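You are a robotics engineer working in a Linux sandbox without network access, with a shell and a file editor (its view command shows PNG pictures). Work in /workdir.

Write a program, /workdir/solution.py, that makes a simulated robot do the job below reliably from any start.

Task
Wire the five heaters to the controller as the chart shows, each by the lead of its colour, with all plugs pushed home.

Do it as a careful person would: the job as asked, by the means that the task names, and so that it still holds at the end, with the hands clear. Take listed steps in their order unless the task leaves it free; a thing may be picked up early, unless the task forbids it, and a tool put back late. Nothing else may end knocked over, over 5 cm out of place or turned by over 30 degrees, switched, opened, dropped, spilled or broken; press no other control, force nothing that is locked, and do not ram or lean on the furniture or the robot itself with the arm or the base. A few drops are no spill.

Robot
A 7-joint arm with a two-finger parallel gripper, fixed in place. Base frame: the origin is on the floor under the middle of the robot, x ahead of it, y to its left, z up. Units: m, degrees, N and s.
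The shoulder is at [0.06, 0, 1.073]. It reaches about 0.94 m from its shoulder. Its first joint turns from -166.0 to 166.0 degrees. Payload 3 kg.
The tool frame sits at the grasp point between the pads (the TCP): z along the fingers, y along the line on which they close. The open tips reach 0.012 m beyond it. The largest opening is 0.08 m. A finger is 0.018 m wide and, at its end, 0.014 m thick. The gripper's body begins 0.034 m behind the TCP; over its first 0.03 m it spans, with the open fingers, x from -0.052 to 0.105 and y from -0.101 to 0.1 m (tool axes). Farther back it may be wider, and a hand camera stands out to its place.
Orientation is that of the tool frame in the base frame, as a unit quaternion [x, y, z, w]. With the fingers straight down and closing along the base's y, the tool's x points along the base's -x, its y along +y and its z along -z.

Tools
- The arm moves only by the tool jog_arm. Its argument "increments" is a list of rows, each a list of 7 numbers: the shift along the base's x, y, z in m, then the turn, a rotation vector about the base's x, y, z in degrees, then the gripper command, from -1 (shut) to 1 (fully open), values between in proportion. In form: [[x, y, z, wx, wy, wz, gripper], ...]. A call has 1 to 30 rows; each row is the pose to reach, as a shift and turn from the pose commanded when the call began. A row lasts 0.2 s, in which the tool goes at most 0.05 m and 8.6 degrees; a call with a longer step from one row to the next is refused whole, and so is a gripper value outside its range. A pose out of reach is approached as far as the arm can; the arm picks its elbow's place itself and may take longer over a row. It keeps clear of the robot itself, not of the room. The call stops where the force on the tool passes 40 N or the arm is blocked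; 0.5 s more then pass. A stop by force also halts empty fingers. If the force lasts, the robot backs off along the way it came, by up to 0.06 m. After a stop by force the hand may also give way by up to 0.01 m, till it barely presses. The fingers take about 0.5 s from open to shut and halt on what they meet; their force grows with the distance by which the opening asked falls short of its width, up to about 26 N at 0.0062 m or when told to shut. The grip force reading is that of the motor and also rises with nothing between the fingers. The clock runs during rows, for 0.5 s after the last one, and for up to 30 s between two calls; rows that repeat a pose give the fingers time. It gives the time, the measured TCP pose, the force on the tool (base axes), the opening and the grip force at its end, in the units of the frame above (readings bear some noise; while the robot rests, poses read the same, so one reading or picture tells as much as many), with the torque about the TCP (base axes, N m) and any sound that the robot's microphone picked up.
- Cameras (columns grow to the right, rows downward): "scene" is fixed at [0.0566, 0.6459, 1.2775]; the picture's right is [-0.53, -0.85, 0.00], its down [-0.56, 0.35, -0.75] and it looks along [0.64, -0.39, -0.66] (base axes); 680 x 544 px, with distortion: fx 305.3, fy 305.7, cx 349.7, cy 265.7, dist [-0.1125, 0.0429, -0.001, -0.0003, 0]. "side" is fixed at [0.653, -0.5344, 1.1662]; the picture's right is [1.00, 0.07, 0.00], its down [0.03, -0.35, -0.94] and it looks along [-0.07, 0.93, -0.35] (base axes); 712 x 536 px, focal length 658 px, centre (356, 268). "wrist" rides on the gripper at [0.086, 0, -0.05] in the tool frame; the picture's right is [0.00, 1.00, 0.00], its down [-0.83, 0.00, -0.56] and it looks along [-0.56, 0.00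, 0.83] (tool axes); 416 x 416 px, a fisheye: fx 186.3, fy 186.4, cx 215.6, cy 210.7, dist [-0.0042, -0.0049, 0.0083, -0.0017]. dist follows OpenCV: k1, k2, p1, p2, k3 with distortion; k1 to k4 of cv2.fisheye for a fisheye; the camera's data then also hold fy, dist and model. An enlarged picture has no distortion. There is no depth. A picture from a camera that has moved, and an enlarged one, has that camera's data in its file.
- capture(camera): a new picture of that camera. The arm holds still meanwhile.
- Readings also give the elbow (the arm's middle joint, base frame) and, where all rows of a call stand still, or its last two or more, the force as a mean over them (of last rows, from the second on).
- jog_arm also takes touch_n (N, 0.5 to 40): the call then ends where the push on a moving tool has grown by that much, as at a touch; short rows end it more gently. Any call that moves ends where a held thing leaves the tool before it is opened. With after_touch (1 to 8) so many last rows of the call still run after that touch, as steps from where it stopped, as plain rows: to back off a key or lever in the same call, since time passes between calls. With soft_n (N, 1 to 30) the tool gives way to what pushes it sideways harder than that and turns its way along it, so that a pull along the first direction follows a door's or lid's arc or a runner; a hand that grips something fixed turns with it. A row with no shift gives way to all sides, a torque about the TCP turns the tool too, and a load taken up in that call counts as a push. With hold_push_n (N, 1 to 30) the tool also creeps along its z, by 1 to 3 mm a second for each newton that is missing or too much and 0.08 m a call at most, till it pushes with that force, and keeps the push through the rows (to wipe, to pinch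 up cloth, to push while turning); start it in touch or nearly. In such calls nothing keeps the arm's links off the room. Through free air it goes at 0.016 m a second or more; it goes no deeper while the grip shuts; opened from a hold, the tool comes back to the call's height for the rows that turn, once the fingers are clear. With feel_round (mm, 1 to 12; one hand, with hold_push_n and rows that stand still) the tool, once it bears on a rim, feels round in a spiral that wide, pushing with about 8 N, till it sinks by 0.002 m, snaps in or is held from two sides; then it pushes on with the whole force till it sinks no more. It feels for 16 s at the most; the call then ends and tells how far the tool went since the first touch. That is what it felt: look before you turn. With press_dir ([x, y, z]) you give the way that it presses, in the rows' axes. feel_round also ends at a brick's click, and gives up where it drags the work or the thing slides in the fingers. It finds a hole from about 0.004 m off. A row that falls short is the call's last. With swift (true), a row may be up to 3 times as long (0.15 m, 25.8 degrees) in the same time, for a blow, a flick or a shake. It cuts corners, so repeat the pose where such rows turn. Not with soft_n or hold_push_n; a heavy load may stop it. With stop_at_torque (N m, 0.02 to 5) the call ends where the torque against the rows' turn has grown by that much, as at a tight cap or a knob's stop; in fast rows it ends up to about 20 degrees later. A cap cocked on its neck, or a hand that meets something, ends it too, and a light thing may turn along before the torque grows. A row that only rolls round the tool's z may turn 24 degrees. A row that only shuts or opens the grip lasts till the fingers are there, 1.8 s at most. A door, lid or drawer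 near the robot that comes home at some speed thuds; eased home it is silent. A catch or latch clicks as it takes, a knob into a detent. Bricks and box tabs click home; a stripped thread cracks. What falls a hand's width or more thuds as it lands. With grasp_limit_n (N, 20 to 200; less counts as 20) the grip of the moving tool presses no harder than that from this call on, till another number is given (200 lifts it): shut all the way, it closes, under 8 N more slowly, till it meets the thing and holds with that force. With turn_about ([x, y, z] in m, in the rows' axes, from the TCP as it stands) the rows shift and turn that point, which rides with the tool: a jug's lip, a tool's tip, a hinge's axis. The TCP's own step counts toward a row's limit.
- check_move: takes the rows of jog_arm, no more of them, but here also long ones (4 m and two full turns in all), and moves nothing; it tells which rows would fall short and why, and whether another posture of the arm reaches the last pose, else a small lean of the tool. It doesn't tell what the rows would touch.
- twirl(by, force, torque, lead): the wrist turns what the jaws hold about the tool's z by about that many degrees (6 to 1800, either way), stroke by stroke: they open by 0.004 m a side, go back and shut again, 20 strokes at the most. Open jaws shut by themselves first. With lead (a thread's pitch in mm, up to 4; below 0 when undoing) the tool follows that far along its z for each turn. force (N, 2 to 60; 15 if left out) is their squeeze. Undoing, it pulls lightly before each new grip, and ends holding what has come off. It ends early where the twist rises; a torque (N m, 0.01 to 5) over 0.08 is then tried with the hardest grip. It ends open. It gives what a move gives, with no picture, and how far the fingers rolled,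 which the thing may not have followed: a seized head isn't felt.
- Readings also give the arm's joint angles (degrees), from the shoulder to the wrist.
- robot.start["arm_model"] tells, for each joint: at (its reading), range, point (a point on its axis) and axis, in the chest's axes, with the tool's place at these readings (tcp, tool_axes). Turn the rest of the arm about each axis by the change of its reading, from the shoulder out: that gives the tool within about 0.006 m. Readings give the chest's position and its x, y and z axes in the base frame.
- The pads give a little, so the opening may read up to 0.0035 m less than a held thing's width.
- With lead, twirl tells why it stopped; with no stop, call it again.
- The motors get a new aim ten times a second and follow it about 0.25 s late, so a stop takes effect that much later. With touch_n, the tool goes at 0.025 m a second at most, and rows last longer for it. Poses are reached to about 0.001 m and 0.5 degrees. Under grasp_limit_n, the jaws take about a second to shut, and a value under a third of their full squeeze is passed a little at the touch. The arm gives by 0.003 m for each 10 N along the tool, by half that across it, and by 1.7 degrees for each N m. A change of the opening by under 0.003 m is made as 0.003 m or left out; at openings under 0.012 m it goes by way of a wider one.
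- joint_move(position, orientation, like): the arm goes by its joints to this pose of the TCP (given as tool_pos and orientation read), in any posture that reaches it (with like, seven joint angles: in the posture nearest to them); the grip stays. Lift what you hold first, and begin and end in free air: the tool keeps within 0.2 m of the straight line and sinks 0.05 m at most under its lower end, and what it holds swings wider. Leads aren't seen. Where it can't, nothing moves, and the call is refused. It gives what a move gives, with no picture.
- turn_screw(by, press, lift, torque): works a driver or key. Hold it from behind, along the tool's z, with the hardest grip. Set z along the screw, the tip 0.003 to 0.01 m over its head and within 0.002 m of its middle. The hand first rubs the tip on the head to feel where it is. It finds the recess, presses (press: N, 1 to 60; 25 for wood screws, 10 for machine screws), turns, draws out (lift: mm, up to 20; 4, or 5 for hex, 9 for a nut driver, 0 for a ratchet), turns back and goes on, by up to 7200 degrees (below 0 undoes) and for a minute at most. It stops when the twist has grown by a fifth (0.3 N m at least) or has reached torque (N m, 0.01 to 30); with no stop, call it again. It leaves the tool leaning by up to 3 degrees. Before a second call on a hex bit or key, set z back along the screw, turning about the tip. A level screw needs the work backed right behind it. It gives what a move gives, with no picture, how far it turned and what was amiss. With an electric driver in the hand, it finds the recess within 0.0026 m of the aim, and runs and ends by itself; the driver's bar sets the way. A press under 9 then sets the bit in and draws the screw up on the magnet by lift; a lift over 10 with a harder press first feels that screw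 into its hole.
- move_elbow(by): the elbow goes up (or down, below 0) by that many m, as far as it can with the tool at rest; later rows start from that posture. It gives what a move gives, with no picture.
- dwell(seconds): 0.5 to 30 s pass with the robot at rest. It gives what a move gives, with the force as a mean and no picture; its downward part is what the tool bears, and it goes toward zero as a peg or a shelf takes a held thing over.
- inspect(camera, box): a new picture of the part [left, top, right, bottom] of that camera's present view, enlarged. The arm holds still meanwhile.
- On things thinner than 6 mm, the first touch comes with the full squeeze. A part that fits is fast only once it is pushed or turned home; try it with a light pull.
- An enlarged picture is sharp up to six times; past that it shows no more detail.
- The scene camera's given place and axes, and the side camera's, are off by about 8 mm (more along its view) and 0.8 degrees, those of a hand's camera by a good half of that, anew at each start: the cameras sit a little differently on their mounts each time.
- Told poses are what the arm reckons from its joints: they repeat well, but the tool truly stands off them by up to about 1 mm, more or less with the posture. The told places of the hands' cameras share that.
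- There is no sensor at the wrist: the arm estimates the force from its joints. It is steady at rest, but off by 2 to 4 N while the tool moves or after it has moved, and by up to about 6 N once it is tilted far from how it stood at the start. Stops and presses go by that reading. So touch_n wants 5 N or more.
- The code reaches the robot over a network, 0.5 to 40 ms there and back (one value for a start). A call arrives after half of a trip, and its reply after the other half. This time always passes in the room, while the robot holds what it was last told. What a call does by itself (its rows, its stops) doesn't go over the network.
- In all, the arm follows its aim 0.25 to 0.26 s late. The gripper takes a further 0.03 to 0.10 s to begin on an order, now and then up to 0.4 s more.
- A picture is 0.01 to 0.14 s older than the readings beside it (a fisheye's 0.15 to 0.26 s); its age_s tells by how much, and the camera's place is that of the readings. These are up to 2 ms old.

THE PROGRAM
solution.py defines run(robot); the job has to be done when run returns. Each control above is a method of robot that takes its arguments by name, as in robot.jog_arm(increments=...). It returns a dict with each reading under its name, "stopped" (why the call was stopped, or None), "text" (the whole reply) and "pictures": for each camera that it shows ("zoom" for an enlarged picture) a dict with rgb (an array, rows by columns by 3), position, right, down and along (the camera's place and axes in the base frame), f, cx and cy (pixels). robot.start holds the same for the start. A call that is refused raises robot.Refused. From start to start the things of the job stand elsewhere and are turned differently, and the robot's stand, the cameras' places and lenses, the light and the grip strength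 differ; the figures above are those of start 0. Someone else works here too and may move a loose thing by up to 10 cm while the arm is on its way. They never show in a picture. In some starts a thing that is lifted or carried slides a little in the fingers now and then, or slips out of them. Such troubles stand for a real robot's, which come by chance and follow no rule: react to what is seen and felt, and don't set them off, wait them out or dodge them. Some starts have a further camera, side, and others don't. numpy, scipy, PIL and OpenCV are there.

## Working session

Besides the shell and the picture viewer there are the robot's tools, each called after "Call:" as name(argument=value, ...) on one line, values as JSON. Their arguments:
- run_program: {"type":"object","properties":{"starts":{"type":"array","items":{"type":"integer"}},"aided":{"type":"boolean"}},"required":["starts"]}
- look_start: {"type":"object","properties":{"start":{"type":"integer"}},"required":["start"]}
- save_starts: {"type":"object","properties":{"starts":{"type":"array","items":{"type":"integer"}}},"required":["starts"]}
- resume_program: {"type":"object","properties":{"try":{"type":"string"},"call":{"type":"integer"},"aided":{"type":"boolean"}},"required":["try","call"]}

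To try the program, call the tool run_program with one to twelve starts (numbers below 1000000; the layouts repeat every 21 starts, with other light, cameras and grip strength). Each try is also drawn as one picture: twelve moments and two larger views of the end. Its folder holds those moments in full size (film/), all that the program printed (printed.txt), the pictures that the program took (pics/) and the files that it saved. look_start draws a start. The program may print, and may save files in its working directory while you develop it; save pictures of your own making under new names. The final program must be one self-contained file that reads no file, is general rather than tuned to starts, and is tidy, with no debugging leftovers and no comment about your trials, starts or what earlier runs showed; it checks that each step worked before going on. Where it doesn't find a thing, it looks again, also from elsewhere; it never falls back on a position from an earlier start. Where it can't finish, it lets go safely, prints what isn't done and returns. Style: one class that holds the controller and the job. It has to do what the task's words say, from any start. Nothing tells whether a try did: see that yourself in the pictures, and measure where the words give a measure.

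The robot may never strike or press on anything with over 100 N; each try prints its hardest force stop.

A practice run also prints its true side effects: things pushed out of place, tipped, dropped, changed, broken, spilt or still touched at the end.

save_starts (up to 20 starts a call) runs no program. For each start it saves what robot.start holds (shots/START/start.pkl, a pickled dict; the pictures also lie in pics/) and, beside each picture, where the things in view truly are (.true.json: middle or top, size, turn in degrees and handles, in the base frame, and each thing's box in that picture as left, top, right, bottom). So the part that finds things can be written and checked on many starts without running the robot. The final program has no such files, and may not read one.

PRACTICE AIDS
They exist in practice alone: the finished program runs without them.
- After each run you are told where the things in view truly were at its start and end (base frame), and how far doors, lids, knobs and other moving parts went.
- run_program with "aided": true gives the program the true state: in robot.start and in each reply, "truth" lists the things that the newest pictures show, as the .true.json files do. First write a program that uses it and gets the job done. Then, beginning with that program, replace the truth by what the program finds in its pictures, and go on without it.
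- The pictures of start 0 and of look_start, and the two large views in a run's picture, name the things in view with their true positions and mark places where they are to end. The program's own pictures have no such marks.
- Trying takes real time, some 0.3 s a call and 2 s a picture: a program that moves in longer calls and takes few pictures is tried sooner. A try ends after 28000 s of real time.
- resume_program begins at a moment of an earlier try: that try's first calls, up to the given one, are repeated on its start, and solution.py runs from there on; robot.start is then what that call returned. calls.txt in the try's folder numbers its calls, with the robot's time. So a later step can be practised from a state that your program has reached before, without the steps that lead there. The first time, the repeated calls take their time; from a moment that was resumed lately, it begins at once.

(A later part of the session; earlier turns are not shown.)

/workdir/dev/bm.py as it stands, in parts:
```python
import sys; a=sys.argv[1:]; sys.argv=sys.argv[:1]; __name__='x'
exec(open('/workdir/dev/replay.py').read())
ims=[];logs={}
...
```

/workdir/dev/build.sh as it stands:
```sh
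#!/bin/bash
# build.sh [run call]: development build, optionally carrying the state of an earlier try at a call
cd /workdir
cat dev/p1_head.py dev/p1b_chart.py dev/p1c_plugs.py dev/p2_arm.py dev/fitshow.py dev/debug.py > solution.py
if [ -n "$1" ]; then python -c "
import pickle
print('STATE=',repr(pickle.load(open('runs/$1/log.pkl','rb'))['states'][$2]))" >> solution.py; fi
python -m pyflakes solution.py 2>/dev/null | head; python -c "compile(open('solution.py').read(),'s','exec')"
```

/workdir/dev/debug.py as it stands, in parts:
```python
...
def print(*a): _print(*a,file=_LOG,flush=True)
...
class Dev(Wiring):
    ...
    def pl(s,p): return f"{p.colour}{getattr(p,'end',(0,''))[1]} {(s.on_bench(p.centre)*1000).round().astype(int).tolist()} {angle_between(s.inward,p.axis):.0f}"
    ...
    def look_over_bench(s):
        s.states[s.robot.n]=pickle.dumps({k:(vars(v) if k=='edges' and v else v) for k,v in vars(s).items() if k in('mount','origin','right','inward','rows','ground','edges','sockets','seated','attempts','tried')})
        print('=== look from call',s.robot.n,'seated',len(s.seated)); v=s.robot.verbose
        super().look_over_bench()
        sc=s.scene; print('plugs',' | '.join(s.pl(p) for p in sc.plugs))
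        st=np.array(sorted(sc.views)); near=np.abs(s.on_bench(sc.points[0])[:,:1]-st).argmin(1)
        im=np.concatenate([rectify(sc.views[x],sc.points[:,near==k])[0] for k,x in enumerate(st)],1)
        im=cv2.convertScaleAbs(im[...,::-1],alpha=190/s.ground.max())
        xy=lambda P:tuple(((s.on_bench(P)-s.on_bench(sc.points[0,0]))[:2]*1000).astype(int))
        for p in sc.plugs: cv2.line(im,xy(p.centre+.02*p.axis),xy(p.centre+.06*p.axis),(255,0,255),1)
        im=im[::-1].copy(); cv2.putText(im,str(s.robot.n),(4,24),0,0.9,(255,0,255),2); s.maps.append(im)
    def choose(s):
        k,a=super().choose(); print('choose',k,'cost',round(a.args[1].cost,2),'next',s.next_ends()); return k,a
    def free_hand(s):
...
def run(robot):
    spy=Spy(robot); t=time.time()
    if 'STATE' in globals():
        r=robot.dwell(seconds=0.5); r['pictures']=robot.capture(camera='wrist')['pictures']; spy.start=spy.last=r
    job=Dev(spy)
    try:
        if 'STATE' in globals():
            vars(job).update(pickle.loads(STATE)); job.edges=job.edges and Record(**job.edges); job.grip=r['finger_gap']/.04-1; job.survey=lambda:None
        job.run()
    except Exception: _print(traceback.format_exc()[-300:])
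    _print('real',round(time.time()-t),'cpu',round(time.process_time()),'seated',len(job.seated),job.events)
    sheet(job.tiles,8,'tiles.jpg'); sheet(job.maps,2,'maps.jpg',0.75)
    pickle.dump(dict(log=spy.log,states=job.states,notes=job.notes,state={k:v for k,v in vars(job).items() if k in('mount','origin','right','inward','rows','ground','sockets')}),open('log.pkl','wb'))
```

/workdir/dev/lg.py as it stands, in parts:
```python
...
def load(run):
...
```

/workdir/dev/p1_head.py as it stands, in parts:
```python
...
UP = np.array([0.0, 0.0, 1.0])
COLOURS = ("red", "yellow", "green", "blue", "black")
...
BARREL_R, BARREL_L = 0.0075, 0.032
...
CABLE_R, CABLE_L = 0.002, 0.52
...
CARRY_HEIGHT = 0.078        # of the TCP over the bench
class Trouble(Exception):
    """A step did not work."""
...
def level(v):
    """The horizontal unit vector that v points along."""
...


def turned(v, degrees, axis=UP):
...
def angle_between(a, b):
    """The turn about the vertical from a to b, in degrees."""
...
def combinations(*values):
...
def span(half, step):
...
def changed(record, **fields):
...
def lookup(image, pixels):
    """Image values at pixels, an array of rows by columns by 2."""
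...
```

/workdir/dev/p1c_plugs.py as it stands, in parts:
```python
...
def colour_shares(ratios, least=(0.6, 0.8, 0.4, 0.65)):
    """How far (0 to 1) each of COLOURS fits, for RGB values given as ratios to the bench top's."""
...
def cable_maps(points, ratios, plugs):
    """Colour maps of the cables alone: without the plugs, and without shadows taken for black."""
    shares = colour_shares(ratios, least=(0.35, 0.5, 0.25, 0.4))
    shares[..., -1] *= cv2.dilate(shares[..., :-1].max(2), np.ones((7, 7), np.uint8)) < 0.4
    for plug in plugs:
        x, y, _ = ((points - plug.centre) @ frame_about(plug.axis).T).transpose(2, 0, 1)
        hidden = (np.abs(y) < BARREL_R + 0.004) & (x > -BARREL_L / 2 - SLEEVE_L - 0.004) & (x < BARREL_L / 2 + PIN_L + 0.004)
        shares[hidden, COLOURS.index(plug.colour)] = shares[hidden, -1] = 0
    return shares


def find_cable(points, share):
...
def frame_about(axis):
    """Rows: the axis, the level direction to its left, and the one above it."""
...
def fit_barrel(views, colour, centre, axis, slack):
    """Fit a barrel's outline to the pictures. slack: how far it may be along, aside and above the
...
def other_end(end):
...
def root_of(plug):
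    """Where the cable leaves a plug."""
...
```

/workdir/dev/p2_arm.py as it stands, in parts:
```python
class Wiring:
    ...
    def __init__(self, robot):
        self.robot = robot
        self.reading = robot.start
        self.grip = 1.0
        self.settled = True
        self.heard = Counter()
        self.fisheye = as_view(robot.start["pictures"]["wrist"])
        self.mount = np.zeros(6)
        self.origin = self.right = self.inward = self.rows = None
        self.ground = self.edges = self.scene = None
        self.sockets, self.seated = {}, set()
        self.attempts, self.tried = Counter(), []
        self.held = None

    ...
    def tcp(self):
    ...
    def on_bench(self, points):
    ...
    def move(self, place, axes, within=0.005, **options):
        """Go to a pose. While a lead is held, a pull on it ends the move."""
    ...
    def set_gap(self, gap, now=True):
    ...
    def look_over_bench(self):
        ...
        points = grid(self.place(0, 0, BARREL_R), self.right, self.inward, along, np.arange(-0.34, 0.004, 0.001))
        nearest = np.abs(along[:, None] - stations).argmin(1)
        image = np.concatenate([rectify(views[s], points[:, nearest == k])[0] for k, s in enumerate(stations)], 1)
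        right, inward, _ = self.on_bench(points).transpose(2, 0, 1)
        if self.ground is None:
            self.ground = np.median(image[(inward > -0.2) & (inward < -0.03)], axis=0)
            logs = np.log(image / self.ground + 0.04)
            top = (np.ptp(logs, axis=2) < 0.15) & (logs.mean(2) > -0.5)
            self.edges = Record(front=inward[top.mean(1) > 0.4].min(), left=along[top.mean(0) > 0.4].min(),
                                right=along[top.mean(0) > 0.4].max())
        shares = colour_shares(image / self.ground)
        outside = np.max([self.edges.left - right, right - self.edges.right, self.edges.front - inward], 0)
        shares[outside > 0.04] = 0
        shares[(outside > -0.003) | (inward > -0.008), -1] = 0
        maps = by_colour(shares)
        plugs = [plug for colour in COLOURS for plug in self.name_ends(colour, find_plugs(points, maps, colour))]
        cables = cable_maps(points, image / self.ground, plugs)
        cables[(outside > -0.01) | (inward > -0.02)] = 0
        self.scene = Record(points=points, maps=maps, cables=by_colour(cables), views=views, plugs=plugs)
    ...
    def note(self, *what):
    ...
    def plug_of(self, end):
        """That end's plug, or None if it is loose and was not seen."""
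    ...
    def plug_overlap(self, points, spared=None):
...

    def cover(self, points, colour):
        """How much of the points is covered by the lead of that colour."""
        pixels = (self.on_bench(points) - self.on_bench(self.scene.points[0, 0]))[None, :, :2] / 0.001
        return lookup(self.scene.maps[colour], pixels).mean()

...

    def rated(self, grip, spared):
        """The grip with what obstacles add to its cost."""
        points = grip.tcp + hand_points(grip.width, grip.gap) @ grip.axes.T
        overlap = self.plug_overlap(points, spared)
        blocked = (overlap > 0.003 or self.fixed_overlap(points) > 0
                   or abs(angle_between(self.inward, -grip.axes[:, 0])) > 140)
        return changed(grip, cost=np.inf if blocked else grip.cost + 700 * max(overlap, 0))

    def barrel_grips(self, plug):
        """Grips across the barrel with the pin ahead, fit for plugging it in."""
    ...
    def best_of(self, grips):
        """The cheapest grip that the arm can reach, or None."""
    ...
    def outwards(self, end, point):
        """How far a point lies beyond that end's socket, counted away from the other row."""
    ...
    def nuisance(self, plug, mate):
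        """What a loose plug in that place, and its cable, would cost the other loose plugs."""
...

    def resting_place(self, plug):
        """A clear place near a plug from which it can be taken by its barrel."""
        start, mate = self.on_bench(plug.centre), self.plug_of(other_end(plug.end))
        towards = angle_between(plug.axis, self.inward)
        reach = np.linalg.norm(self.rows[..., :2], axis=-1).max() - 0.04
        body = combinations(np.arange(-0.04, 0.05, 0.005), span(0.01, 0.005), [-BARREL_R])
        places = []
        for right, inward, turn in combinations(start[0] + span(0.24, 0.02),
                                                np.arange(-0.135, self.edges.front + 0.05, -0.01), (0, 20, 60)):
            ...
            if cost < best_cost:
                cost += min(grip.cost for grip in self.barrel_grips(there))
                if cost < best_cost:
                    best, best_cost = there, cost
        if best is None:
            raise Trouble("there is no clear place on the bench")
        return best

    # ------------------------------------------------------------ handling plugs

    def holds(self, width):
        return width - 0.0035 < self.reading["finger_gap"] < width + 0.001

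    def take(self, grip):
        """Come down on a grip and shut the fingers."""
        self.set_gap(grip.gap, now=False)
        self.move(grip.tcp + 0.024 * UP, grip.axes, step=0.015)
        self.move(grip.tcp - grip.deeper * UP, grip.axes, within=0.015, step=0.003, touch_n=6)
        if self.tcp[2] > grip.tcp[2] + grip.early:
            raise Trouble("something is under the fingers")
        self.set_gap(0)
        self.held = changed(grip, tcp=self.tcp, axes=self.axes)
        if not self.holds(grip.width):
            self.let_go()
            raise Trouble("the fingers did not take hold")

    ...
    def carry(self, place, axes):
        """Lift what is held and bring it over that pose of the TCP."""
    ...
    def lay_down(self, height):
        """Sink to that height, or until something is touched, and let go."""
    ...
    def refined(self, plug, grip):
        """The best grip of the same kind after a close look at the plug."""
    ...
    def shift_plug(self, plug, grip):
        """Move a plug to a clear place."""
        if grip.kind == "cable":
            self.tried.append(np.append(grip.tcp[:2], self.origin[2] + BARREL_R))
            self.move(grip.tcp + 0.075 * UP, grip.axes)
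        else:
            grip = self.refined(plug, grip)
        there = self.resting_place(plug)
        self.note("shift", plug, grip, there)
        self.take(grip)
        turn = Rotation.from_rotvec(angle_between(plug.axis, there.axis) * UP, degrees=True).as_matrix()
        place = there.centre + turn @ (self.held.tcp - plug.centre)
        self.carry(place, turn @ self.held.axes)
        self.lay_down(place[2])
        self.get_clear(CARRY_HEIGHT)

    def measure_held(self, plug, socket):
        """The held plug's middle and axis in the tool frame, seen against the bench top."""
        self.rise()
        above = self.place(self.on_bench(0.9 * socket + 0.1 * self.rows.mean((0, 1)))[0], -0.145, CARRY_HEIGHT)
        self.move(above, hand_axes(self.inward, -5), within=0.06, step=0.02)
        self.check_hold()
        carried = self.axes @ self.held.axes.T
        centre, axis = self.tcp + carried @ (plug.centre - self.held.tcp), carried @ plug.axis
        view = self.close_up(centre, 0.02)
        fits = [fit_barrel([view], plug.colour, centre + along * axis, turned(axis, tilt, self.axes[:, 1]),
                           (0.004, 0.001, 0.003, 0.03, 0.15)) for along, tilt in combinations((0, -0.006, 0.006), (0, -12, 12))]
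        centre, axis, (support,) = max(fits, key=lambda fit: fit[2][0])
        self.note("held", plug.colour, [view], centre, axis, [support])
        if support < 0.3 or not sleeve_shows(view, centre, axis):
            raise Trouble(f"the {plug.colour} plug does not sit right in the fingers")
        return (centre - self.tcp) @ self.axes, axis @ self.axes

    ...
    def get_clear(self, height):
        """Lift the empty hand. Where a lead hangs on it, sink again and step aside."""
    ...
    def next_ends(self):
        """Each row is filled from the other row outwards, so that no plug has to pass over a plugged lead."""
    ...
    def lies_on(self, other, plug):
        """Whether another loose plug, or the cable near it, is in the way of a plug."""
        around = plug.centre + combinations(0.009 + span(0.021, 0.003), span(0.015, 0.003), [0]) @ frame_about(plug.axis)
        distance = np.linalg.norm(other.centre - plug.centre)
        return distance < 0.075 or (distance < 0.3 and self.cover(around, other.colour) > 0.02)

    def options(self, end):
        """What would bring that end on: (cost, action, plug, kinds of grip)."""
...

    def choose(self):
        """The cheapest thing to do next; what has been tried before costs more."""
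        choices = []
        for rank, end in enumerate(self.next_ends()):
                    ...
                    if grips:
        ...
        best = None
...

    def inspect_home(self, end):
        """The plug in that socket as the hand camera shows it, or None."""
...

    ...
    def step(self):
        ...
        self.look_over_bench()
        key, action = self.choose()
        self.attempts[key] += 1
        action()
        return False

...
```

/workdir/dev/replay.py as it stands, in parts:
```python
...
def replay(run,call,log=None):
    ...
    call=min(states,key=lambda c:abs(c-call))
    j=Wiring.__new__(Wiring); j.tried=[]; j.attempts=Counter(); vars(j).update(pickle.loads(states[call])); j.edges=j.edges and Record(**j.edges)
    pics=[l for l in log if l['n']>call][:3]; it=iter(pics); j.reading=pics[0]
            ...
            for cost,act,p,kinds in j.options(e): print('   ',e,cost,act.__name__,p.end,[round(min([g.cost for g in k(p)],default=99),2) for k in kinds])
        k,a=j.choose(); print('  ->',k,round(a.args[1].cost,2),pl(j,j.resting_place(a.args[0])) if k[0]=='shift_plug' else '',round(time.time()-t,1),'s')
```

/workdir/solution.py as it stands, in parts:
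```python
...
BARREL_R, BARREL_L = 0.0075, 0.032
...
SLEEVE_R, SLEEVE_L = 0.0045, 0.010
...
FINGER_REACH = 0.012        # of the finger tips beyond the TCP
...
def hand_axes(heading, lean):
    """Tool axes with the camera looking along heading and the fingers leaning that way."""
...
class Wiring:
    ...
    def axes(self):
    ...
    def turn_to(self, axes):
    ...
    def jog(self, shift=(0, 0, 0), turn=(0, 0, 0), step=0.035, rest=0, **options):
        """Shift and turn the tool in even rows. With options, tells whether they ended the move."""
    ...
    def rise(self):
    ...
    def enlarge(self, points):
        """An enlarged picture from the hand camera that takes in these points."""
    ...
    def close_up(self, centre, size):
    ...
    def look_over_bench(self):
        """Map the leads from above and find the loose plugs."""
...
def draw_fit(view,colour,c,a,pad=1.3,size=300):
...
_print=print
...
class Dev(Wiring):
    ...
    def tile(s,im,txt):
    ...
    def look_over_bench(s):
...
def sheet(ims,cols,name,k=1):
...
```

View /workdir/m.jpg

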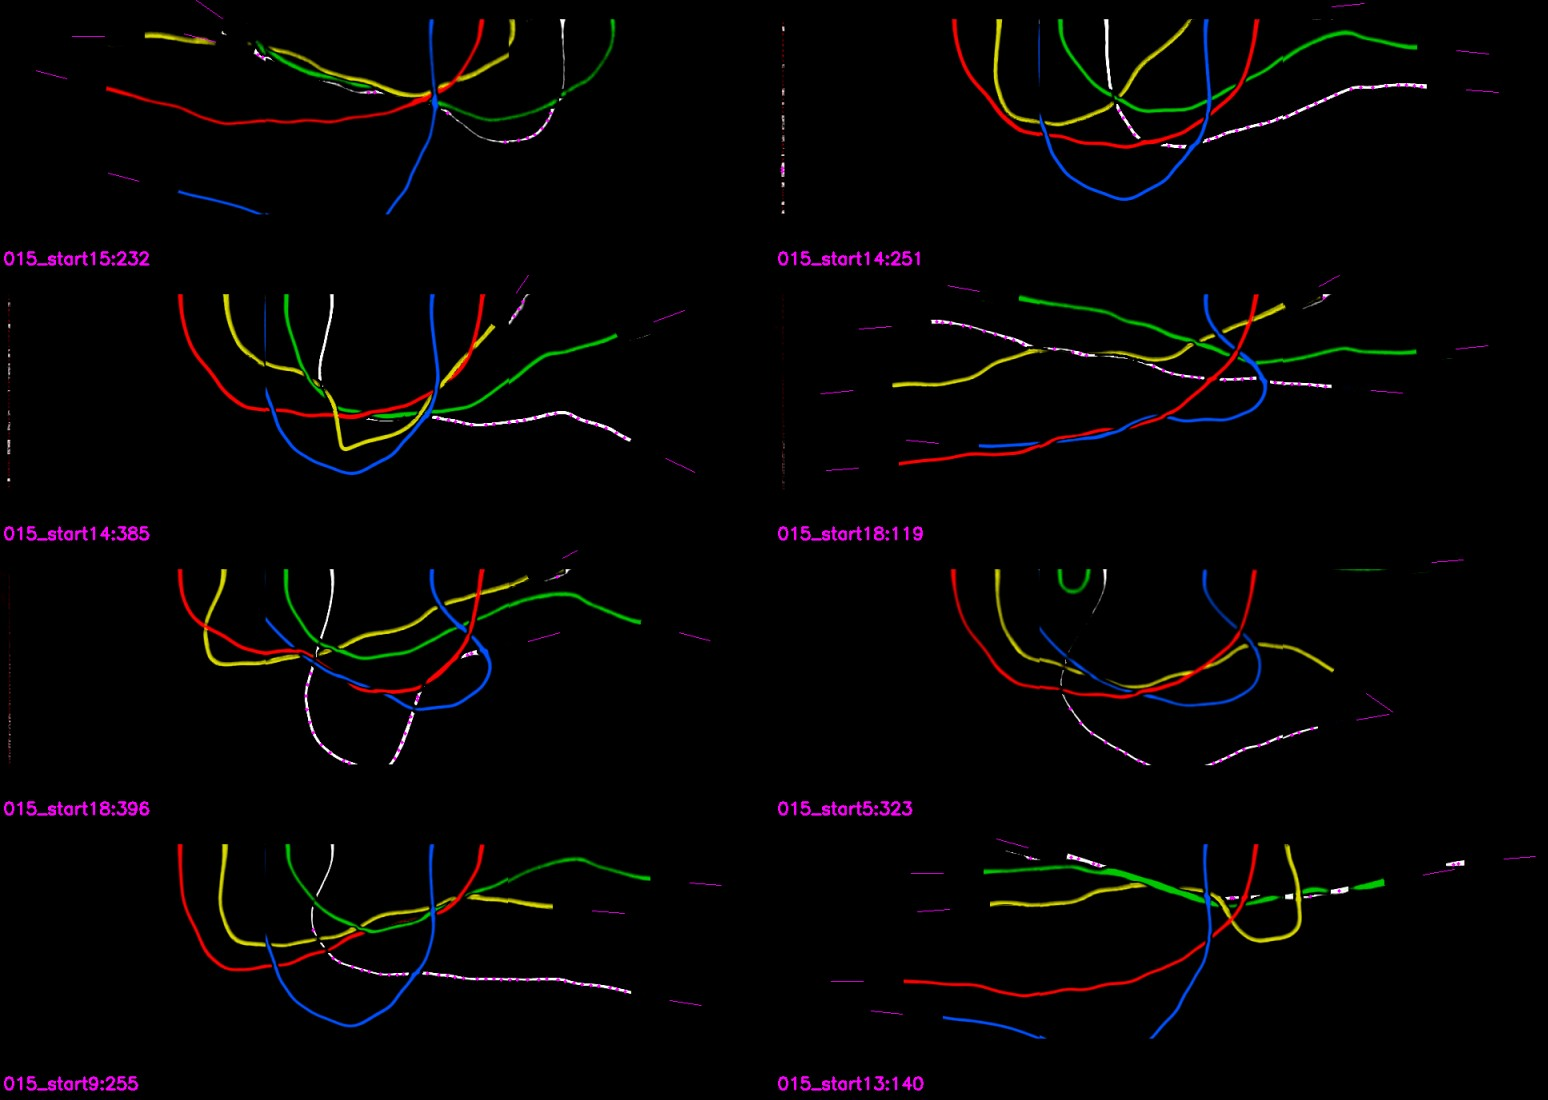

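```bash
cd /workdir; python - <<'E'
p='/workdir/dev/p2_arm.py'; s=open(p).read()
def rep(a,b,cnt=1):
    global s
    assert s.count(a)>=1,a
    s=s.replace(a,b)
def between(a,b,new):
    global s
    i=s.index(a); k=s.index(b,i); s=s[:i]+new+s[k:]
between("            self.edges = Record(front=","        shares = colour_shares(image",'''            gaps = np.array([along[0], *along[top.mean(0) < 0.25], along[-1]])
            self.edges = Record(front=inward[top.mean(1) > 0.4].min(), left=gaps[gaps < ends.min()].max(),
                                right=gaps[gaps > ends.max()].min())
''')
rep("self.attempts, self.tried = Counter(), []","self.attempts, self.tried = [], []")
between("    def cover(self","    def rated",'''    def cover(self, points, share):
        """How much of the points a colour map covers."""
        pixels = (self.on_bench(points) - self.on_bench(self.scene.points[0, 0]))[None, :, :2] / 0.001
        return lookup(share, pixels).mean()

    def clutter(self, points, spared=None):
        return sum(self.cover(points, self.scene.maps[colour]) for colour in COLOURS if colour != spared)

''')
rep("self.cover(around, other.colour) > 0.02)","self.cover(around, self.scene.cables[other.colour]) > 0.02)")
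between("    def resting_place(self","    # ------------------------------------------------------------ handling",'''    def has_room(self, point):
        """Whether the hand may set something down there."""
        right, inward, _ = self.on_bench(point)
        return (self.edges.left + 0.06 < right < self.edges.right - 0.06 and self.edges.front + 0.05 < inward < -0.06
                and np.linalg.norm(point[:2]) < np.linalg.norm(self.rows[..., :2], axis=-1).max() - 0.04)

    def resting_place(self, plug, trail):
        """A clear place near a plug from which it can be taken by its barrel. A plug that trails
        that far behind the hand comes to point back the way that it came."""
        mate, towards = self.plug_of(other_end(plug.end)), angle_between(plug.axis, self.inward)
        body = combinations(np.arange(-0.04, 0.05, 0.005), span(0.01, 0.005), [-BARREL_R])
        places = []
        for right, inward, turn in combinations(self.on_bench(plug.centre)[0] + span(0.24, 0.02),
                                                np.arange(-0.065, self.edges.front, -0.01), (0,) if trail else (0, 20, 60)):
            centre = self.place(right, inward, BARREL_R)
            distance = np.linalg.norm(centre - plug.centre)
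            if distance < 0.03 or turn > abs(towards) or not self.has_room(centre):
                continue
            axis = level(plug.centre - centre) if trail else turned(level(plug.axis), turn * np.sign(towards))
            there, hand = changed(plug, centre=centre, axis=axis), centre - trail * axis
            if not self.has_room(hand):
                continue
            under = centre + body @ frame_about(axis)
            cost = (6 * distance + 0.01 * turn + 0.03 * max(abs(angle_between(axis, self.inward)) - 100, 0)
                    + 6 * self.clutter(under, plug.colour) + 5 * (self.plug_overlap(under, plug.end) > 0)
                    + (20 if trail else 200) * max(inward + 0.135, 0) + self.nuisance(there, mate))
            if plug.end not in self.next_ends():
                cost += 100 * max(0.01 - self.outwards(plug.end, centre), 0)
            if mate is not None and mate.end in self.seated:
                cost += 300 * max(np.linalg.norm(hand - root_of(mate)) + trail - CABLE_L, 0)
            elif mate is not None:
                cost += 10 * abs(np.linalg.norm(centre - mate.centre) - np.linalg.norm(plug.centre - mate.centre))
            places.append((cost, there))
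        best, best_cost = None, np.inf
        for cost, there in sorted(places, key=lambda place: place[0]):
            if cost < best_cost:
                cost += min(5, *(grip.cost for grip in self.barrel_grips(there)))
                if cost < best_cost:
                    best, best_cost = there, cost
        if best is None:
            raise Trouble("there is no clear place on the bench")
        return best

''')
rep('''        self.set_gap(0)
        self.held = changed(grip, tcp=self.tcp, axes=self.axes)
''','''        self.held = changed(grip, tcp=self.tcp, axes=self.axes)
        self.set_gap(0)
''')
between("        if grip.kind == \"cable\":\n            self.tried","    def measure_held",'''        trail = 0
        if grip.kind == "cable":
            self.tried.append(np.append(grip.tcp[:2], self.origin[2] + BARREL_R))
            trail = np.linalg.norm(grip.tcp - plug.centre)
            trail *= trail > 0.08
            self.move(grip.tcp + 0.075 * UP, grip.axes)
        else:
            grip = self.refined(plug, grip)
        there = self.resting_place(plug, trail)
        self.note("shift", plug, grip, there)
        self.take(grip)
        if trail:
            turn, place = np.eye(3), np.append((there.centre - trail * there.axis)[:2], self.held.tcp[2])
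        else:
            turn = Rotation.from_rotvec(angle_between(plug.axis, there.axis) * UP, degrees=True).as_matrix()
            place = there.centre + turn @ (self.held.tcp - plug.centre)
        self.carry(place, turn @ self.held.axes)
        self.lay_down(place[2])
        self.get_clear(CARRY_HEIGHT)

''')
between("    def choose(self","    def inspect_home",'''    def weariness(self, attempt):
        """What the same attempt in the same place, and earlier shifts of that plug, add to its cost."""
        alike = [a for a in self.attempts if (a.action, a.end) == (attempt.action, attempt.end)]
        same = sum(a.kind == attempt.kind and np.linalg.norm(a.centre - attempt.centre) < 0.02 for a in alike)
        return 1.5 * same ** 2 + 0.5 * (len(alike) - same) ** 1.5

    def choose(self):
        """The cheapest thing to do next, as (attempt, plug, grip)."""
        choices = []
        for rank, end in enumerate(self.next_ends()):
            for cost, action, plug, kinds in self.options(end):
                for grips in filter(None, (kind(plug) for kind in kinds)):
                    attempt = Record(action=action.__name__, end=plug.end, centre=plug.centre, kind=grips[0].kind)
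                    choices.append((cost + 2 * rank + self.weariness(attempt), attempt, action, plug, grips))
        best = None
        for cost, attempt, action, plug, grips in sorted(choices, key=lambda c: c[0] + min(g.cost for g in c[4])):
            limit = np.inf if best is None else best[0] - cost
            grip = self.best_of([grip for grip in grips if grip.cost < limit])
            if grip is not None:
                best = (cost + grip.cost, attempt, partial(action, plug, grip))
        if best is None:
            raise Trouble("no lead can be taken")
        return best[1:]

''')
rep('''        key, action = self.choose()
        self.attempts[key] += 1
''','''        attempt, action = self.choose()
        self.attempts.append(attempt)
''')
open(p,'w').write(s)
p='/workdir/dev/debug.py'; s=open(p).read()
rep("print('choose',k,'cost'","print('choose',k.action,*k.end,k.kind,'cost'")
rep("{k:(vars(v) if k=='edges' and v else v)","{k:(vars(v) if k=='edges' and v else [vars(x) for x in v] if k=='attempts' else v)")
rep("job.edges=job.edges and Record(**job.edges);","job.edges=job.edges and Record(**job.edges); job.attempts=[Record(**x) for x in job.attempts if isinstance(x,dict)];")
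open(p,'w').write(s)
p='/workdir/dev/replay.py'; s=open(p).read()
rep("j.edges=j.edges and Record(**j.edges)","j.edges=j.edges and Record(**j.edges); j.attempts=[Record(**x) for x in j.attempts if isinstance(x,dict)]")
rep("print('  ->',k,round(a.args[1].cost,2),pl(j,j.resting_place(a.args[0])) if k[0]=='shift_plug' else ''","d=np.linalg.norm(a.args[1].tcp-a.args[0].centre); print('  ->',k.action,k.end,k.kind,(j.on_bench(a.args[1].tcp)*1000).round(),round(a.args[1].cost,2),pl(j,j.resting_place(a.args[0],d*(d>.08))) if k.action=='shift_plug' else ''")
open(p,'w').write(s)
E
python dev/replay.py 015_start14 251 303 385; python dev/replay.py 015_start15 232 389; python dev/replay.py 015_start18 119 396
cat > /tmp/e.py <<'E'
import sys; sys.argv=sys.argv[:1]; __name__='x'
exec(open('/workdir/dev/replay.py').read())
for r in (13,14,15,18,5,9):
    j=replay(f'015_start{r}',36); print(r,j.edges)
E
python /tmp/e.py
```

```text
251 yellow1 [358, -6, 7] -85 | green1 [514, -58, 7] -95 | black1 [526, -107, 7] -95
    ('yellow', 1) 0 plug_in ('yellow', 1) [inf]
    ('yellow', 1) 1.5 shift_plug ('yellow', 1) [inf, np.float64(2.19), np.float64(6.33)]
  -> shift_plug ('yellow', 1) lengthwise [359. -20.  16.] 2.19 yellow1 [418, -135, 7] -85 1.1 s
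303 yellow1 [307, -43, 7] -40 | green1 [465, -66, 7] -65 | black1 [476, -179, 7] -90
    ('yellow', 1) 0 plug_in ('yellow', 1) [inf]
    ('yellow', 1) 1.5 shift_plug ('yellow', 1) [inf, inf, np.float64(6.34)]
  -> shift_plug ('yellow', 1) cable [ 144. -210.   13.] 6.34 yellow1 [167, -115, 7] -63 0.4 s
385 yellow1 [314, -35, 7] -35 | green1 [479, -61, 7] -70 | black1 [495, -217, 7] -115
    ('yellow', 1) 0 plug_in ('yellow', 1) [inf]
    ('yellow', 1) 1.5 shift_plug ('yellow', 1) [inf, inf, np.float64(6.49)]
    ('yellow', 1) 4 shift_plug ('black', 1) [0.12, np.float64(0.88), np.float64(3.42)]
  -> shift_plug ('black', 1) barrel [ 492. -216.   16.] 0.12 black1 [515, -185, 7] -95 1.2 s
232 red0 [-217, -100, 7] 75 | yellow0 [-170, -42, 7] 90 | green0 [-25, -31, 7] 55 | blue0 [-127, -228, 7] 75 | black0 [-32, -54, 7] 75
    ('black', 0) 0 plug_in ('black', 0) [inf]
    ('black', 0) 1.5 shift_plug ('black', 0) [inf, np.float64(1.25), np.float64(8.14)]
    ('black', 0) 4 shift_plug ('yellow', 0) [inf, np.float64(1.11), np.float64(8.52)]
    ('black', 0) 4 shift_plug ('green', 0) [inf, inf, np.float64(8.05)]
  -> shift_plug ('black', 0) lengthwise [-33. -59.  21.] 1.25 black0 [-12, -175, 7] 75 1.8 s
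389 red0 [-182, -107, 7] 75 | yellow0 [-180, -149, 7] 85
    ('blue', 0) 3 shift_plug ('blue', 0) [np.float64(4.63)]
  -> shift_plug ('blue', 0) cable [ 216. -250.   13.] 4.63 blue0 [153, -215, 7] 117 1.1 s
119 red0 [-194, -236, 7] 95 | yellow0 [-202, -139, 7] 95 | yellow1 [344, -20, 7] -60 | green1 [513, -90, 7] -85 | green0 [-44, -20, 7] 80 | blue0 [-95, -208, 7] 85 | black1 [406, -139, 7] -95 | black0 [-154, -59, 7] 95
    ('black', 0) 0 plug_in ('black', 0) [inf]
    ('black', 0) 1.5 shift_plug ('black', 0) [inf, np.float64(0.66), np.float64(8.2)]
    ('yellow', 1) 0 plug_in ('yellow', 1) [inf]
    ('yellow', 1) 1.5 shift_plug ('yellow', 1) [inf, inf, np.float64(7.3)]
    ('yellow', 1) 4 shift_plug ('black', 1) [0.12, np.float64(0.66), np.float64(3.67)]
  -> shift_plug ('black', 0) lengthwise [-153.  -60.   22.] 0.66 black0 [-154, -175, 7] 95 1.9 s
396 yellow1 [366, -17, 7] -60 | green1 [510, -94, 7] -105 | black1 [322, -115, 7] -75
    ('yellow', 1) 7 plug_in ('yellow', 1) [inf]
    ('yellow', 1) 8.5 shift_plug ('yellow', 1) [inf, inf, np.float64(7.06)]
    ('yellow', 1) 0.5 shift_plug ('black', 1) [0.12, np.float64(0.84), np.float64(5.03)]
    ('yellow', 1) 4 shift_plug ('black', 1) [0.12, np.float64(0.84), np.float64(5.03)]
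  -> shift_plug ('black', 1) barrel [ 319. -116.   16.] 0.12 black1 [402, -135, 7] -75 1.7 s
13 namespace(front=np.float64(-0.2730000000000001), left=np.float64(-0.30786013926282224), right=np.float64(0.6381398607371787))
14 namespace(front=np.float64(-0.27300000000000013), left=np.float64(-0.3077707025021624), right=np.float64(0.6372292974978384))
15 namespace(front=np.float64(-0.2740000000000001), left=np.float64(-0.3079228079943459), right=np.float64(0.6370771920056549))
18 namespace(front=np.float64(-0.27400000000000013), left=np.float64(-0.3079440488626912), right=np.float64(0.6370559511373096))
5 namespace(front=np.float64(-0.275), left=np.float64(-0.30785072961102894), right=np.float64(0.6371492703889718))
9 namespace(front=np.float64(-0.2730000000000001), left=np.float64(-0.3067643399886114), right=np.float64(0.6382356600113894))
```

```bash
cd /workdir; python - <<'E'
p='/workdir/dev/p1c_plugs.py'; s=open(p).read()
s=s.replace('''        shares[hidden, COLOURS.index(plug.colour)] = shares[hidden, -1] = 0
''','''        shares[hidden, COLOURS.index(plug.colour)] = shares[hidden, -1] = 0
    _, labels, boxes, _ = cv2.connectedComponentsWithStats((shares[..., -1] > 0.15).astype(np.uint8))
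    shares[..., -1] *= (np.hypot(boxes[:, 2], boxes[:, 3]) > 45)[labels]
''')
open(p,'w').write(s)
E
cat > dev/exp_lw.py <<'E'

def _wire(s):
    s.robot.verbose=False
    s.look_over_bench()
    plug=[p for p in s.scene.plugs if p.end==('red',1)][0]; plug=changed(plug)
    for lean,aside,skew,down in TRIALS:
        try:
            def mk():
                fr=frame_about(plug.axis); way=np.sign(fr[1]@s.inward); axes=hand_axes(turned(way*fr[1],skew),lean)
                return Record(kind='lengthwise',axes=axes,gap=BARREL_L+.01,width=BARREL_L,tcp=plug.centre+axes@[aside/1e3,0,-FINGER_REACH-SLEEVE_R+down/1e3],deeper=0,early=.004)
            s.set_gap(.042,now=False); g=mk(); s.move(g.tcp+.065*UP,g.axes,rest=2)
            def fit():
                c,a,_=fit_barrel([s.close_up(plug.centre,.035)],plug.colour,plug.centre,plug.axis,(.004,.004,1e-6,.15,1e-5)); plug.centre,plug.axis=c,a
            fit(); fit(); c0,a0=plug.centre,plug.axis; g=mk()
            s.move(g.tcp+.024*UP,g.axes,step=.015); st=s.jog(g.tcp-s.tcp,s.turn_to(g.axes),step=.003,touch_n=6); rel=(s.tcp-plug.centre)@s.axes*1000
            im=s.enlarge(plug.centre+.03*np.concatenate([np.eye(3),-np.eye(3)])); s.tile(cv2.rotate(cv2.resize(cv2.convertScaleAbs(im.rgb[...,::-1],alpha=1.6),(200,200),interpolation=cv2.INTER_AREA),cv2.ROTATE_180),f"{lean} {aside} {skew} {down}")
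            s.set_gap(0); gap=s.reading['finger_gap']; s.jog(.02*UP,step=.01); g2=s.reading['finger_gap']; s.jog(-.02*UP,step=.005,touch_n=6); s.set_gap(.042)
            s.move(g.tcp+.065*UP,g.axes,rest=2); fit(); fit()
            _print(lean,aside,skew,down,'stop' if st else '','x %.1f y %.1f z %.1f'%(rel[0],rel[1],rel[2]+16.5),gap,g2,'moved',((s.on_bench(plug.centre)-s.on_bench(c0))*1000)[:2].round(1),round(angle_between(a0,plug.axis)))
        except Trouble as e: _print(lean,aside,skew,down,e); s.rise()
Dev.wire=_wire
TRIALS=[(27,0,0,d) for d in (-1,0,1.5,3,4.5)]+[(27,a,0,d) for a in (-4,4,8) for d in (0,1.5,3)]+[(32,0,k,d) for k in (9,-9,18,-18) for d in (1.5,3)]+[(42,a,0,d) for a in (0,5) for d in (1.5,3)]
E
dev/build.sh 015_start13 36; cat dev/exp_lw.py >> solution.py
```

```text
(no output)
```

Call:
resume_program(try="015_start13", call=36)

```text
start 13: the program ran to its end; ended at 367 s after 367 calls; force stops 1, the hardest at 40 N; side effects: none; picture: runs/016_start13/film.png
truly, at the start (base frame, m): red lead middle [0.445, 0.382, 0.733]; red plug middle [0.238, 0.592, 0.737], turned -136.0 degrees; red plug middle [0.653, 0.175, 0.737], turned 45.0 degrees; yellow lead middle [0.612, 0.407, 0.733]; yellow plug middle [0.382, 0.584, 0.737], turned -137.0 degrees; yellow plug middle [0.846, 0.235, 0.737], turned 42.0 degrees; blue lead middle [0.493, 0.275, 0.733]; blue plug middle [0.282, 0.481, 0.737], turned 47.0 degrees; blue plug middle [0.703, 0.07, 0.737], turned 48.0 degrees; green lead middle [0.605, 0.398, 0.733]; green plug middle [0.408, 0.611, 0.737], turned 50.0 degrees; green plug middle [0.816, 0.201, 0.737], turned -123.0 degrees; black lead middle [0.705, 0.357, 0.733]; black plug middle [0.493, 0.557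, 0.737], turned -134.0 degrees; black plug middle [0.897, 0.138, 0.737], turned 42.0 degrees; scrap tray middle [0.071, 0.717, 0.745], turned -45.0 degrees
truly, at the end (base frame, m): red lead middle [0.466, 0.373, 0.733]; red plug middle [0.252, 0.574, 0.738], turned -138.0 degrees; red plug middle [0.693, 0.186, 0.737], turned 51.0 degrees; yellow lead middle [0.612, 0.407, 0.733]; yellow plug middle [0.382, 0.584, 0.737], turned -137.0 degrees; yellow plug middle [0.846, 0.235, 0.737], turned 42.0 degrees; blue lead middle [0.493, 0.275, 0.733]; blue plug middle [0.282, 0.481, 0.737], turned 47.0 degrees; blue plug middle [0.703, 0.07, 0.737], turned 48.0 degrees; green lead middle [0.605, 0.398, 0.733]; green plug middle [0.408, 0.611, 0.737], turned 50.0 degrees; green plug middle [0.816, 0.201, 0.737], turned -123.0 degrees; black lead middle [0.705, 0.357, 0.733]; black plug middle [0.493, 0.557, 0.737], turned -134.0 degrees; black plug middle [0.897, 0.138, 0.737], turned 42.0 degrees; blue sample cup middle [0.889, -0.066, 0.758], turned -45.0 degrees
27 0 0 -1  x 0.7 y 0.1 z -0.8 0.0307 0.0307 moved [0.4 0.5] 0
27 0 0 0  x 0.1 y -0.3 z 0.0 0.0307 0.0307 moved [ 0.4 -0.1] 0
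27 0 0 1.5  x -0.2 y 0.3 z 1.2 0.0307 0.0307 moved [0.8 1.3] -1
27 0 0 3  x -1.2 y 0.0 z 1.4 0.0307 0.0307 moved [0.2 1.1] -2
27 0 0 4.5 stop x -2.3 y 0.1 z 0.9 0.0307 0.0307 moved [1.  0.6] 0
27 -4 0 0  x -3.3 y -0.2 z -0.1 0.0307 0.0307 moved [0.8 0.6] 0
27 -4 0 1.5  x -4.0 y -0.1 z 0.8 0.0307 0.0307 moved [0.6 1.4] 1
27 -4 0 3  x -4.7 y -0.3 z 1.5 0.0307 0.0307 moved [ 0.7 -0.2] -2
27 4 0 0  x 4.1 y 0.1 z 0.1 0.0307 0.0307 moved [-0.  -0.8] 0
27 4 0 1.5  x 3.7 y -0.6 z 1.2 0.0307 0.0307 moved [1.  0.9] 1
27 4 0 3 stop x 3.2 y -0.9 z 0.8 0.0307 0.0307 moved [1.4 0.7] 3
27 8 0 0  x 8.6 y -0.7 z -0.7 0.0307 0.0307 moved [1.2 0.2] 1
27 8 0 1.5  x 7.4 y 0.3 z 1.1 0.0307 0.0307 moved [0.2 0.2] -1
27 8 0 3 stop x 7.0 y -0.2 z 1.0 0.0307 0.0307 moved [0.7 0.7] 0
32 0 9 1.5  x -0.5 y -0.0 z 0.5 0.0307 0.0307 moved [ 0.7 -1. ] 7
32 0 9 3 stop x -2.2 y -0.1 z 0.0 0.0307 0.0307 moved [0.5 0.8] 8
32 0 -9 1.5 stop x -0.8 y -0.4 z -0.5 0.0307 0.0307 moved [0.5 0.5] -8
32 0 -9 3 stop x -1.6 y 0.4 z -0.3 0.0 0.0 moved [8.2 6.7] -3
32 0 18 1.5 the arm was stopped in row 1: the force on the tool passed its limit at 40 N (the readings are from after the stop); the commanded pose is now the measured one
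32 0 18 3 stop x -1.8 y -0.5 z -1.1 0.0 0.0 moved [-10.4  -4.1] 8
32 0 -18 1.5 stop x -0.8 y 0.6 z -0.8 0.0 0.0 moved [ 8.4 14.9] -14
32 0 -18 3 stop x -2.4 y 1.0 z -1.8 0.0 0.0 moved [16.7  5.7] -1
42 0 0 1.5 stop x -5.5 y 0.3 z -4.4 0.0 0.0 moved [-0.2  0.5] 0
42 0 0 3 stop x -5.7 y -0.8 z -4.2 0.0 0.0 moved [0.1 0. ] 0
42 5 0 1.5 stop x 3.7 y -0.2 z -1.3 0.0 0.0 moved [0.8 2.3] 0
42 5 0 3 stop x -3.5 y -0.2 z -6.4 0.0 0.0 moved [ 0.1 -0.1] 0
real 300 cpu 11 seated 0 []
```

View /workdir/runs/016_start13/tiles.jpg

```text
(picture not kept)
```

```bash
cd /workdir; cat > dev/exp_2.py <<'E'

def _shot(s,c,txt):
    im=s.enlarge(c+.04*np.concatenate([np.eye(3),-np.eye(3)])); s.tile(cv2.rotate(cv2.resize(cv2.convertScaleAbs(im.rgb[...,::-1],alpha=1.8),(400,400),interpolation=cv2.INTER_AREA),cv2.ROTATE_180),txt)
def _wire(s):
    s.look_over_bench(); a,act=s.choose(); plug,g=act.args
    g=s.refined(plug,g); s.tiles.clear(); _print(s.pl(plug),g.cost,(g.tcp-plug.centre)@g.axes*1000,angle_between(plug.axis,g.axes[:,1]))
    s.move(g.tcp+.024*UP,g.axes,step=.015); _shot(s,plug.centre,'above')
    s.move(g.tcp,g.axes,within=.015,step=.003,touch_n=6); _shot(s,plug.centre,'down')
    for gap in (.036,.032,0):
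        s.set_gap(gap); _shot(s,plug.centre,str(s.reading['finger_gap']))
    sheet(s.tiles,3,'big.jpg')
Dev.wire=_wire
E
dev/build.sh 015_start14 236; cat dev/exp_2.py >> solution.py
```

```text
(no output)
```

Call:
resume_program(try="015_start14", call=236)

```text
start 14: the program ran to its end; ended at 432 s after 24 calls; force stops 0; side effects: none; picture: runs/017_start14/film.png
truly, at the start (base frame, m): red lead middle [0.509, 0.176, 0.733]; red plug middle [0.304, 0.386, 0.737], turned -136.0 degrees; red plug middle [0.717, -0.032, 0.737], turned 45.0 degrees; yellow lead middle [0.623, 0.281, 0.733]; yellow plug middle [0.402, 0.474, 0.737], turned -135.0 degrees; yellow plug middle [0.846, 0.089, 0.737], turned -140.0 degrees; blue lead middle [0.565, 0.07, 0.733]; blue plug middle [0.348, 0.268, 0.737], turned 49.0 degrees; blue plug middle [0.782, -0.129, 0.737], turned 50.0 degrees; green lead middle [0.721, 0.157, 0.733]; green plug middle [0.52, 0.372, 0.742], turned 58.0 degrees; green plug middle [0.926, -0.053, 0.737], turned -137.0 degrees; black lead middle [0.677, 0.112, 0.733]; black plug middle [0.462, 0.313, 0.737], turned -133.0 degrees; black plug middle [0.894, -0.087, 0.737], turned 48.0 degrees; scrap tray middle [0.141, 0.505, 0.745], turned -45.0 degrees
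truly, at the end (base frame, m): red lead middle [0.559, 0.212, 0.742]; red plug middle [0.513, 0.436, 0.766], turned -42.0 degrees; red plug middle [0.777, 0.172, 0.76], turned 136.0 degrees; yellow lead middle [0.614, 0.237, 0.737]; yellow plug middle [0.549, 0.4, 0.766], turned 127.0 degrees; yellow plug middle [0.838, 0.102, 0.738], turned -142.0 degrees; blue lead middle [0.556, 0.178, 0.742]; blue plug middle [0.584, 0.365, 0.766], turned 48.0 degrees; blue plug middle [0.736, 0.213, 0.76], turned 138.0 degrees; green lead middle [0.706, 0.134, 0.737]; green plug middle [0.619, 0.33, 0.766], turned -43.0 degrees; green plug middle [0.916, -0.044, 0.738], turned -144.0 degrees; black lead middle [0.682, 0.093, 0.737]; black plug middle [0.655, 0.294, 0.766], turned 134.0 degrees; black plug middle [0.89, -0.086, 0.738], turned -145.0 degrees; yellow sample cup middle [1.03, -0.214, 0.751], turned -45.0 degrees
yellow1 [367, -27, 8] -88 1.8026690309462952 [ -0.  -0. -15.] 180.0
real 21 cpu 3 seated 7 []
```

View /workdir/runs/017_start14/big.jpg

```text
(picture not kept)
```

```bash
cd /workdir; sed -e "s/p.end==('red',1)/p.end==('yellow',1)/" -e 's/^TRIALS=.*/TRIALS=[(22,0,0,0),(22,0,0,-1),(27,0,0,0),(22,0,0,-2),(27,4,0,0),(22,-4,0,0),(22,0,6,0),(22,0,-6,0),(22,0,0,.7),(27,0,9,0),(27,0,-9,0),(22,0,0,1.5),(22,0,0,-2.7)]/' dev/exp_lw.py > /tmp/x.py; dev/build.sh 015_start14 236; cat /tmp/x.py >> solution.py
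```

```text
(no output)
```

Call:
resume_program(try="015_start14", call=236)

```text
start 14: the program ran to its end; ended at 550 s after 163 calls; force stops 3, the hardest at 44 N; side effects: none; picture: runs/018_start14/film.png
truly, at the start (base frame, m): red lead middle [0.509, 0.176, 0.733]; red plug middle [0.304, 0.386, 0.737], turned -136.0 degrees; red plug middle [0.717, -0.032, 0.737], turned 45.0 degrees; yellow lead middle [0.623, 0.281, 0.733]; yellow plug middle [0.402, 0.474, 0.737], turned -135.0 degrees; yellow plug middle [0.846, 0.089, 0.737], turned -140.0 degrees; blue lead middle [0.565, 0.07, 0.733]; blue plug middle [0.348, 0.268, 0.737], turned 49.0 degrees; blue plug middle [0.782, -0.129, 0.737], turned 50.0 degrees; green lead middle [0.721, 0.157, 0.733]; green plug middle [0.52, 0.372, 0.742], turned 58.0 degrees; green plug middle [0.926, -0.053, 0.737], turned -137.0 degrees; black lead middle [0.677, 0.112, 0.733]; black plug middle [0.462, 0.313, 0.737], turned -133.0 degrees; black plug middle [0.894, -0.087, 0.737], turned 48.0 degrees; scrap tray middle [0.141, 0.505, 0.745], turned -45.0 degrees
truly, at the end (base frame, m): red lead middle [0.559, 0.212, 0.742]; red plug middle [0.513, 0.436, 0.766], turned -42.0 degrees; red plug middle [0.777, 0.172, 0.76], turned 136.0 degrees; yellow lead middle [0.613, 0.235, 0.737]; yellow plug middle [0.549, 0.4, 0.766], turned 127.0 degrees; yellow plug middle [0.842, 0.102, 0.737], turned -139.0 degrees; blue lead middle [0.556, 0.178, 0.742]; blue plug middle [0.584, 0.365, 0.766], turned 48.0 degrees; blue plug middle [0.736, 0.213, 0.76], turned 138.0 degrees; green lead middle [0.709, 0.132, 0.737]; green plug middle [0.619, 0.33, 0.766], turned -44.0 degrees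; green plug middle [0.919, -0.045, 0.738], turned -150.0 degrees; black lead middle [0.682, 0.093, 0.737]; black plug middle [0.655, 0.294, 0.766], turned 134.0 degrees; black plug middle [0.89, -0.086, 0.738], turned -145.0 degrees; yellow sample cup middle [1.03, -0.214, 0.751], turned -45.0 degrees
22 0 0 0  x 0.1 y -0.3 z 0.2 0.0 0.0 moved [0. 0.] 0
22 0 0 -1  x 0.2 y -0.3 z -1.2 0.0 0.0 moved [0. 0.] 0
27 0 0 0  x 0.6 y -0.7 z 0.1 0.0 0.0 moved [-0.  0.] 0
22 0 0 -2  x 0.1 y -0.5 z -1.8 0.0 0.0 moved [0. 0.] 0
27 4 0 0  x 4.4 y 0.0 z 0.2 0.0 0.0 moved [-9.8 18.6] -6
22 -4 0 0 the arm was stopped in row 3: the force on the tool passed its limit at 41 N (the readings are from after the stop); the commanded pose is now the measured one
22 0 6 0  x 0.1 y -0.2 z -0.3 0.0314 0.0314 moved [1.1 0.2] 1
22 0 -6 0 the arm was stopped in row 3: the force on the tool passed its limit at 42 N (the readings are from after the stop); the commanded pose is now the measured one
22 0 0 0.7 stop x -2.5 y 0.0 z -5.8 0.0 0.0 moved [-0.3 -1. ] 0
27 0 9 0 stop x -6.6 y -0.1 z -14.1 0.0 0.0 moved [ 0.3 -0.5] 0
27 0 -9 0 the arm was stopped in row 3: the force on the tool passed its limit at 44 N (the readings are from after the stop); the commanded pose is now the measured one
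22 0 0 1.5 stop x -3.7 y -0.1 z -8.7 0.0 0.0 moved [ 0.1 -0.8] 0
22 0 0 -2.7  x -0.0 y 0.9 z -2.5 0.0311 0.0311 moved [ 0.5 -0.5] -1
real 115 cpu 6 seated 7 []
```

```bash
cd /workdir; cat > dev/exp_3.py <<'E'

def _wire(s):
    s.look_over_bench(); a,act=s.choose(); plug,g=act.args; top=changed(plug)
    g=s.refined(plug,g); B=lambda p:(s.on_bench(np.array(p))*1000).round(1)
    for t in s.robot.truth:
        if 'plug' in t['name']: _print(t['name'],B(t['middle']))
    _print('top',B(top.centre),'two',B(plug.centre))
    for up in (.065,.045,.024):
        s.move(g.tcp+up*UP,g.axes,rest=2); v=s.close_up(plug.centre,.035)
        for sl in (1e-6,.004):
            c,a,sup=fit_barrel([v],plug.colour,top.centre,top.axis,(.004,.004,sl,.15,1e-5)); _print(up,B(c),np.round(sup,2),end='; ')
        s.tile(draw_fit(v,plug.colour,c,a,1.6,200),''); _print()
    s.move(s.place(.36,-.075,.04),g.axes); s.set_gap(0); s.jog(-.03*UP,step=.002,touch_n=5); _print('table',B(s.tcp),s.reading['joint angles'])
Dev.wire=_wire
E
dev/build.sh 015_start14 236; cat dev/exp_3.py >> solution.py; python - <<'E'
import json,glob
print(json.load(open(glob.glob('/workdir/shots/14/**/*wrist*.true.json',recursive=True)[0])).__repr__()[:600])
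E
```

```text
{'time_s': 0.0, 'things': [{'name': 'red lead', 'centre': [0.509, 0.176, 0.733], 'corners': [[0.328, 0.362, 0.737], [0.693, -0.008, 0.737], [0.693, -0.008, 0.737], [0.328, 0.362, 0.737]], 'top_z': 0.737, 'box': [94, 122, 185, 247]}, {'name': 'red plug', 'centre': [0.304, 0.386, 0.737], 'size': [0.015, 0.015, 0.072], 'yaw': -136.0, 'tilt': 90, 'foot_top_z': [0.729, 0.746], 'box': [184, 97, 209, 123]}, {'name': 'red plug', 'centre': [0.717, -0.032, 0.737], 'size': [0.015, 0.015, 0.072], 'yaw': 45.0, 'tilt': 90, 'foot_top_z': [0.729, 0.746], 'box': [89, 242, 96, 253]}, {'name': 'yellow lead', 'ce
```

Call:
resume_program(try="015_start14", call=236, aided=true)

```text
start 14: the program ran to its end; ended at 421 s after 12 calls; force stops 0; side effects: none; picture: runs/019_start14/film.png
truly, at the start (base frame, m): red lead middle [0.509, 0.176, 0.733]; red plug middle [0.304, 0.386, 0.737], turned -136.0 degrees; red plug middle [0.717, -0.032, 0.737], turned 45.0 degrees; yellow lead middle [0.623, 0.281, 0.733]; yellow plug middle [0.402, 0.474, 0.737], turned -135.0 degrees; yellow plug middle [0.846, 0.089, 0.737], turned -140.0 degrees; blue lead middle [0.565, 0.07, 0.733]; blue plug middle [0.348, 0.268, 0.737], turned 49.0 degrees; blue plug middle [0.782, -0.129, 0.737], turned 50.0 degrees; green lead middle [0.721, 0.157, 0.733]; green plug middle [0.52, 0.372, 0.742], turned 58.0 degrees; green plug middle [0.926, -0.053, 0.737], turned -137.0 degrees; black lead middle [0.677, 0.112, 0.733]; black plug middle [0.462, 0.313, 0.737], turned -133.0 degrees; black plug middle [0.894, -0.087, 0.737], turned 48.0 degrees; scrap tray middle [0.141, 0.505, 0.745], turned -45.0 degrees
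truly, at the end (base frame, m): red lead middle [0.559, 0.212, 0.742]; red plug middle [0.513, 0.436, 0.766], turned -42.0 degrees; red plug middle [0.777, 0.172, 0.76], turned 136.0 degrees; yellow lead middle [0.621, 0.238, 0.738]; yellow plug middle [0.549, 0.4, 0.766], turned 127.0 degrees; yellow plug middle [0.836, 0.083, 0.738], turned -133.0 degrees; blue lead middle [0.556, 0.178, 0.742]; blue plug middle [0.584, 0.365, 0.766], turned 48.0 degrees; blue plug middle [0.736, 0.213, 0.76], turned 138.0 degrees; green lead middle [0.706, 0.134, 0.737]; green plug middle [0.619, 0.33, 0.766], turned -43.0 degrees; green plug middle [0.916, -0.044, 0.738], turned -143.0 degrees; black lead middle [0.682, 0.093, 0.737]; black plug middle [0.655, 0.294, 0.766], turned 134.0 degrees; black plug middle [0.89, -0.086, 0.738], turned -145.0 degrees; yellow sample cup middle [1.03, -0.214, 0.751], turned -45.0 degrees
 line 1342, in run
    job.run()
    ~~~~~~~^^
  File "solution.py", line 1254, in run
    self.wire()
    ~~~~~~~~~^^
  File "solution.py", line 1353, in _wire
    if 'plug' in t['name']: _print(t['name'],B(t['middle']))
                                               ~^^^^^^^^^^
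KeyError: 'middle'

real 9 cpu 2 seated 7 []
```

```bash
cd /workdir; sed -i "s/if 'plug' in t\['name'\]: _print(t\['name'\],B(t\['middle'\]))/if t['name'] in('yellow plug','red plug'): _print(t['name'],B(t['centre']))/" dev/exp_3.py; dev/build.sh 015_start14 236; cat dev/exp_3.py >> solution.py
```

```text
(no output)
```

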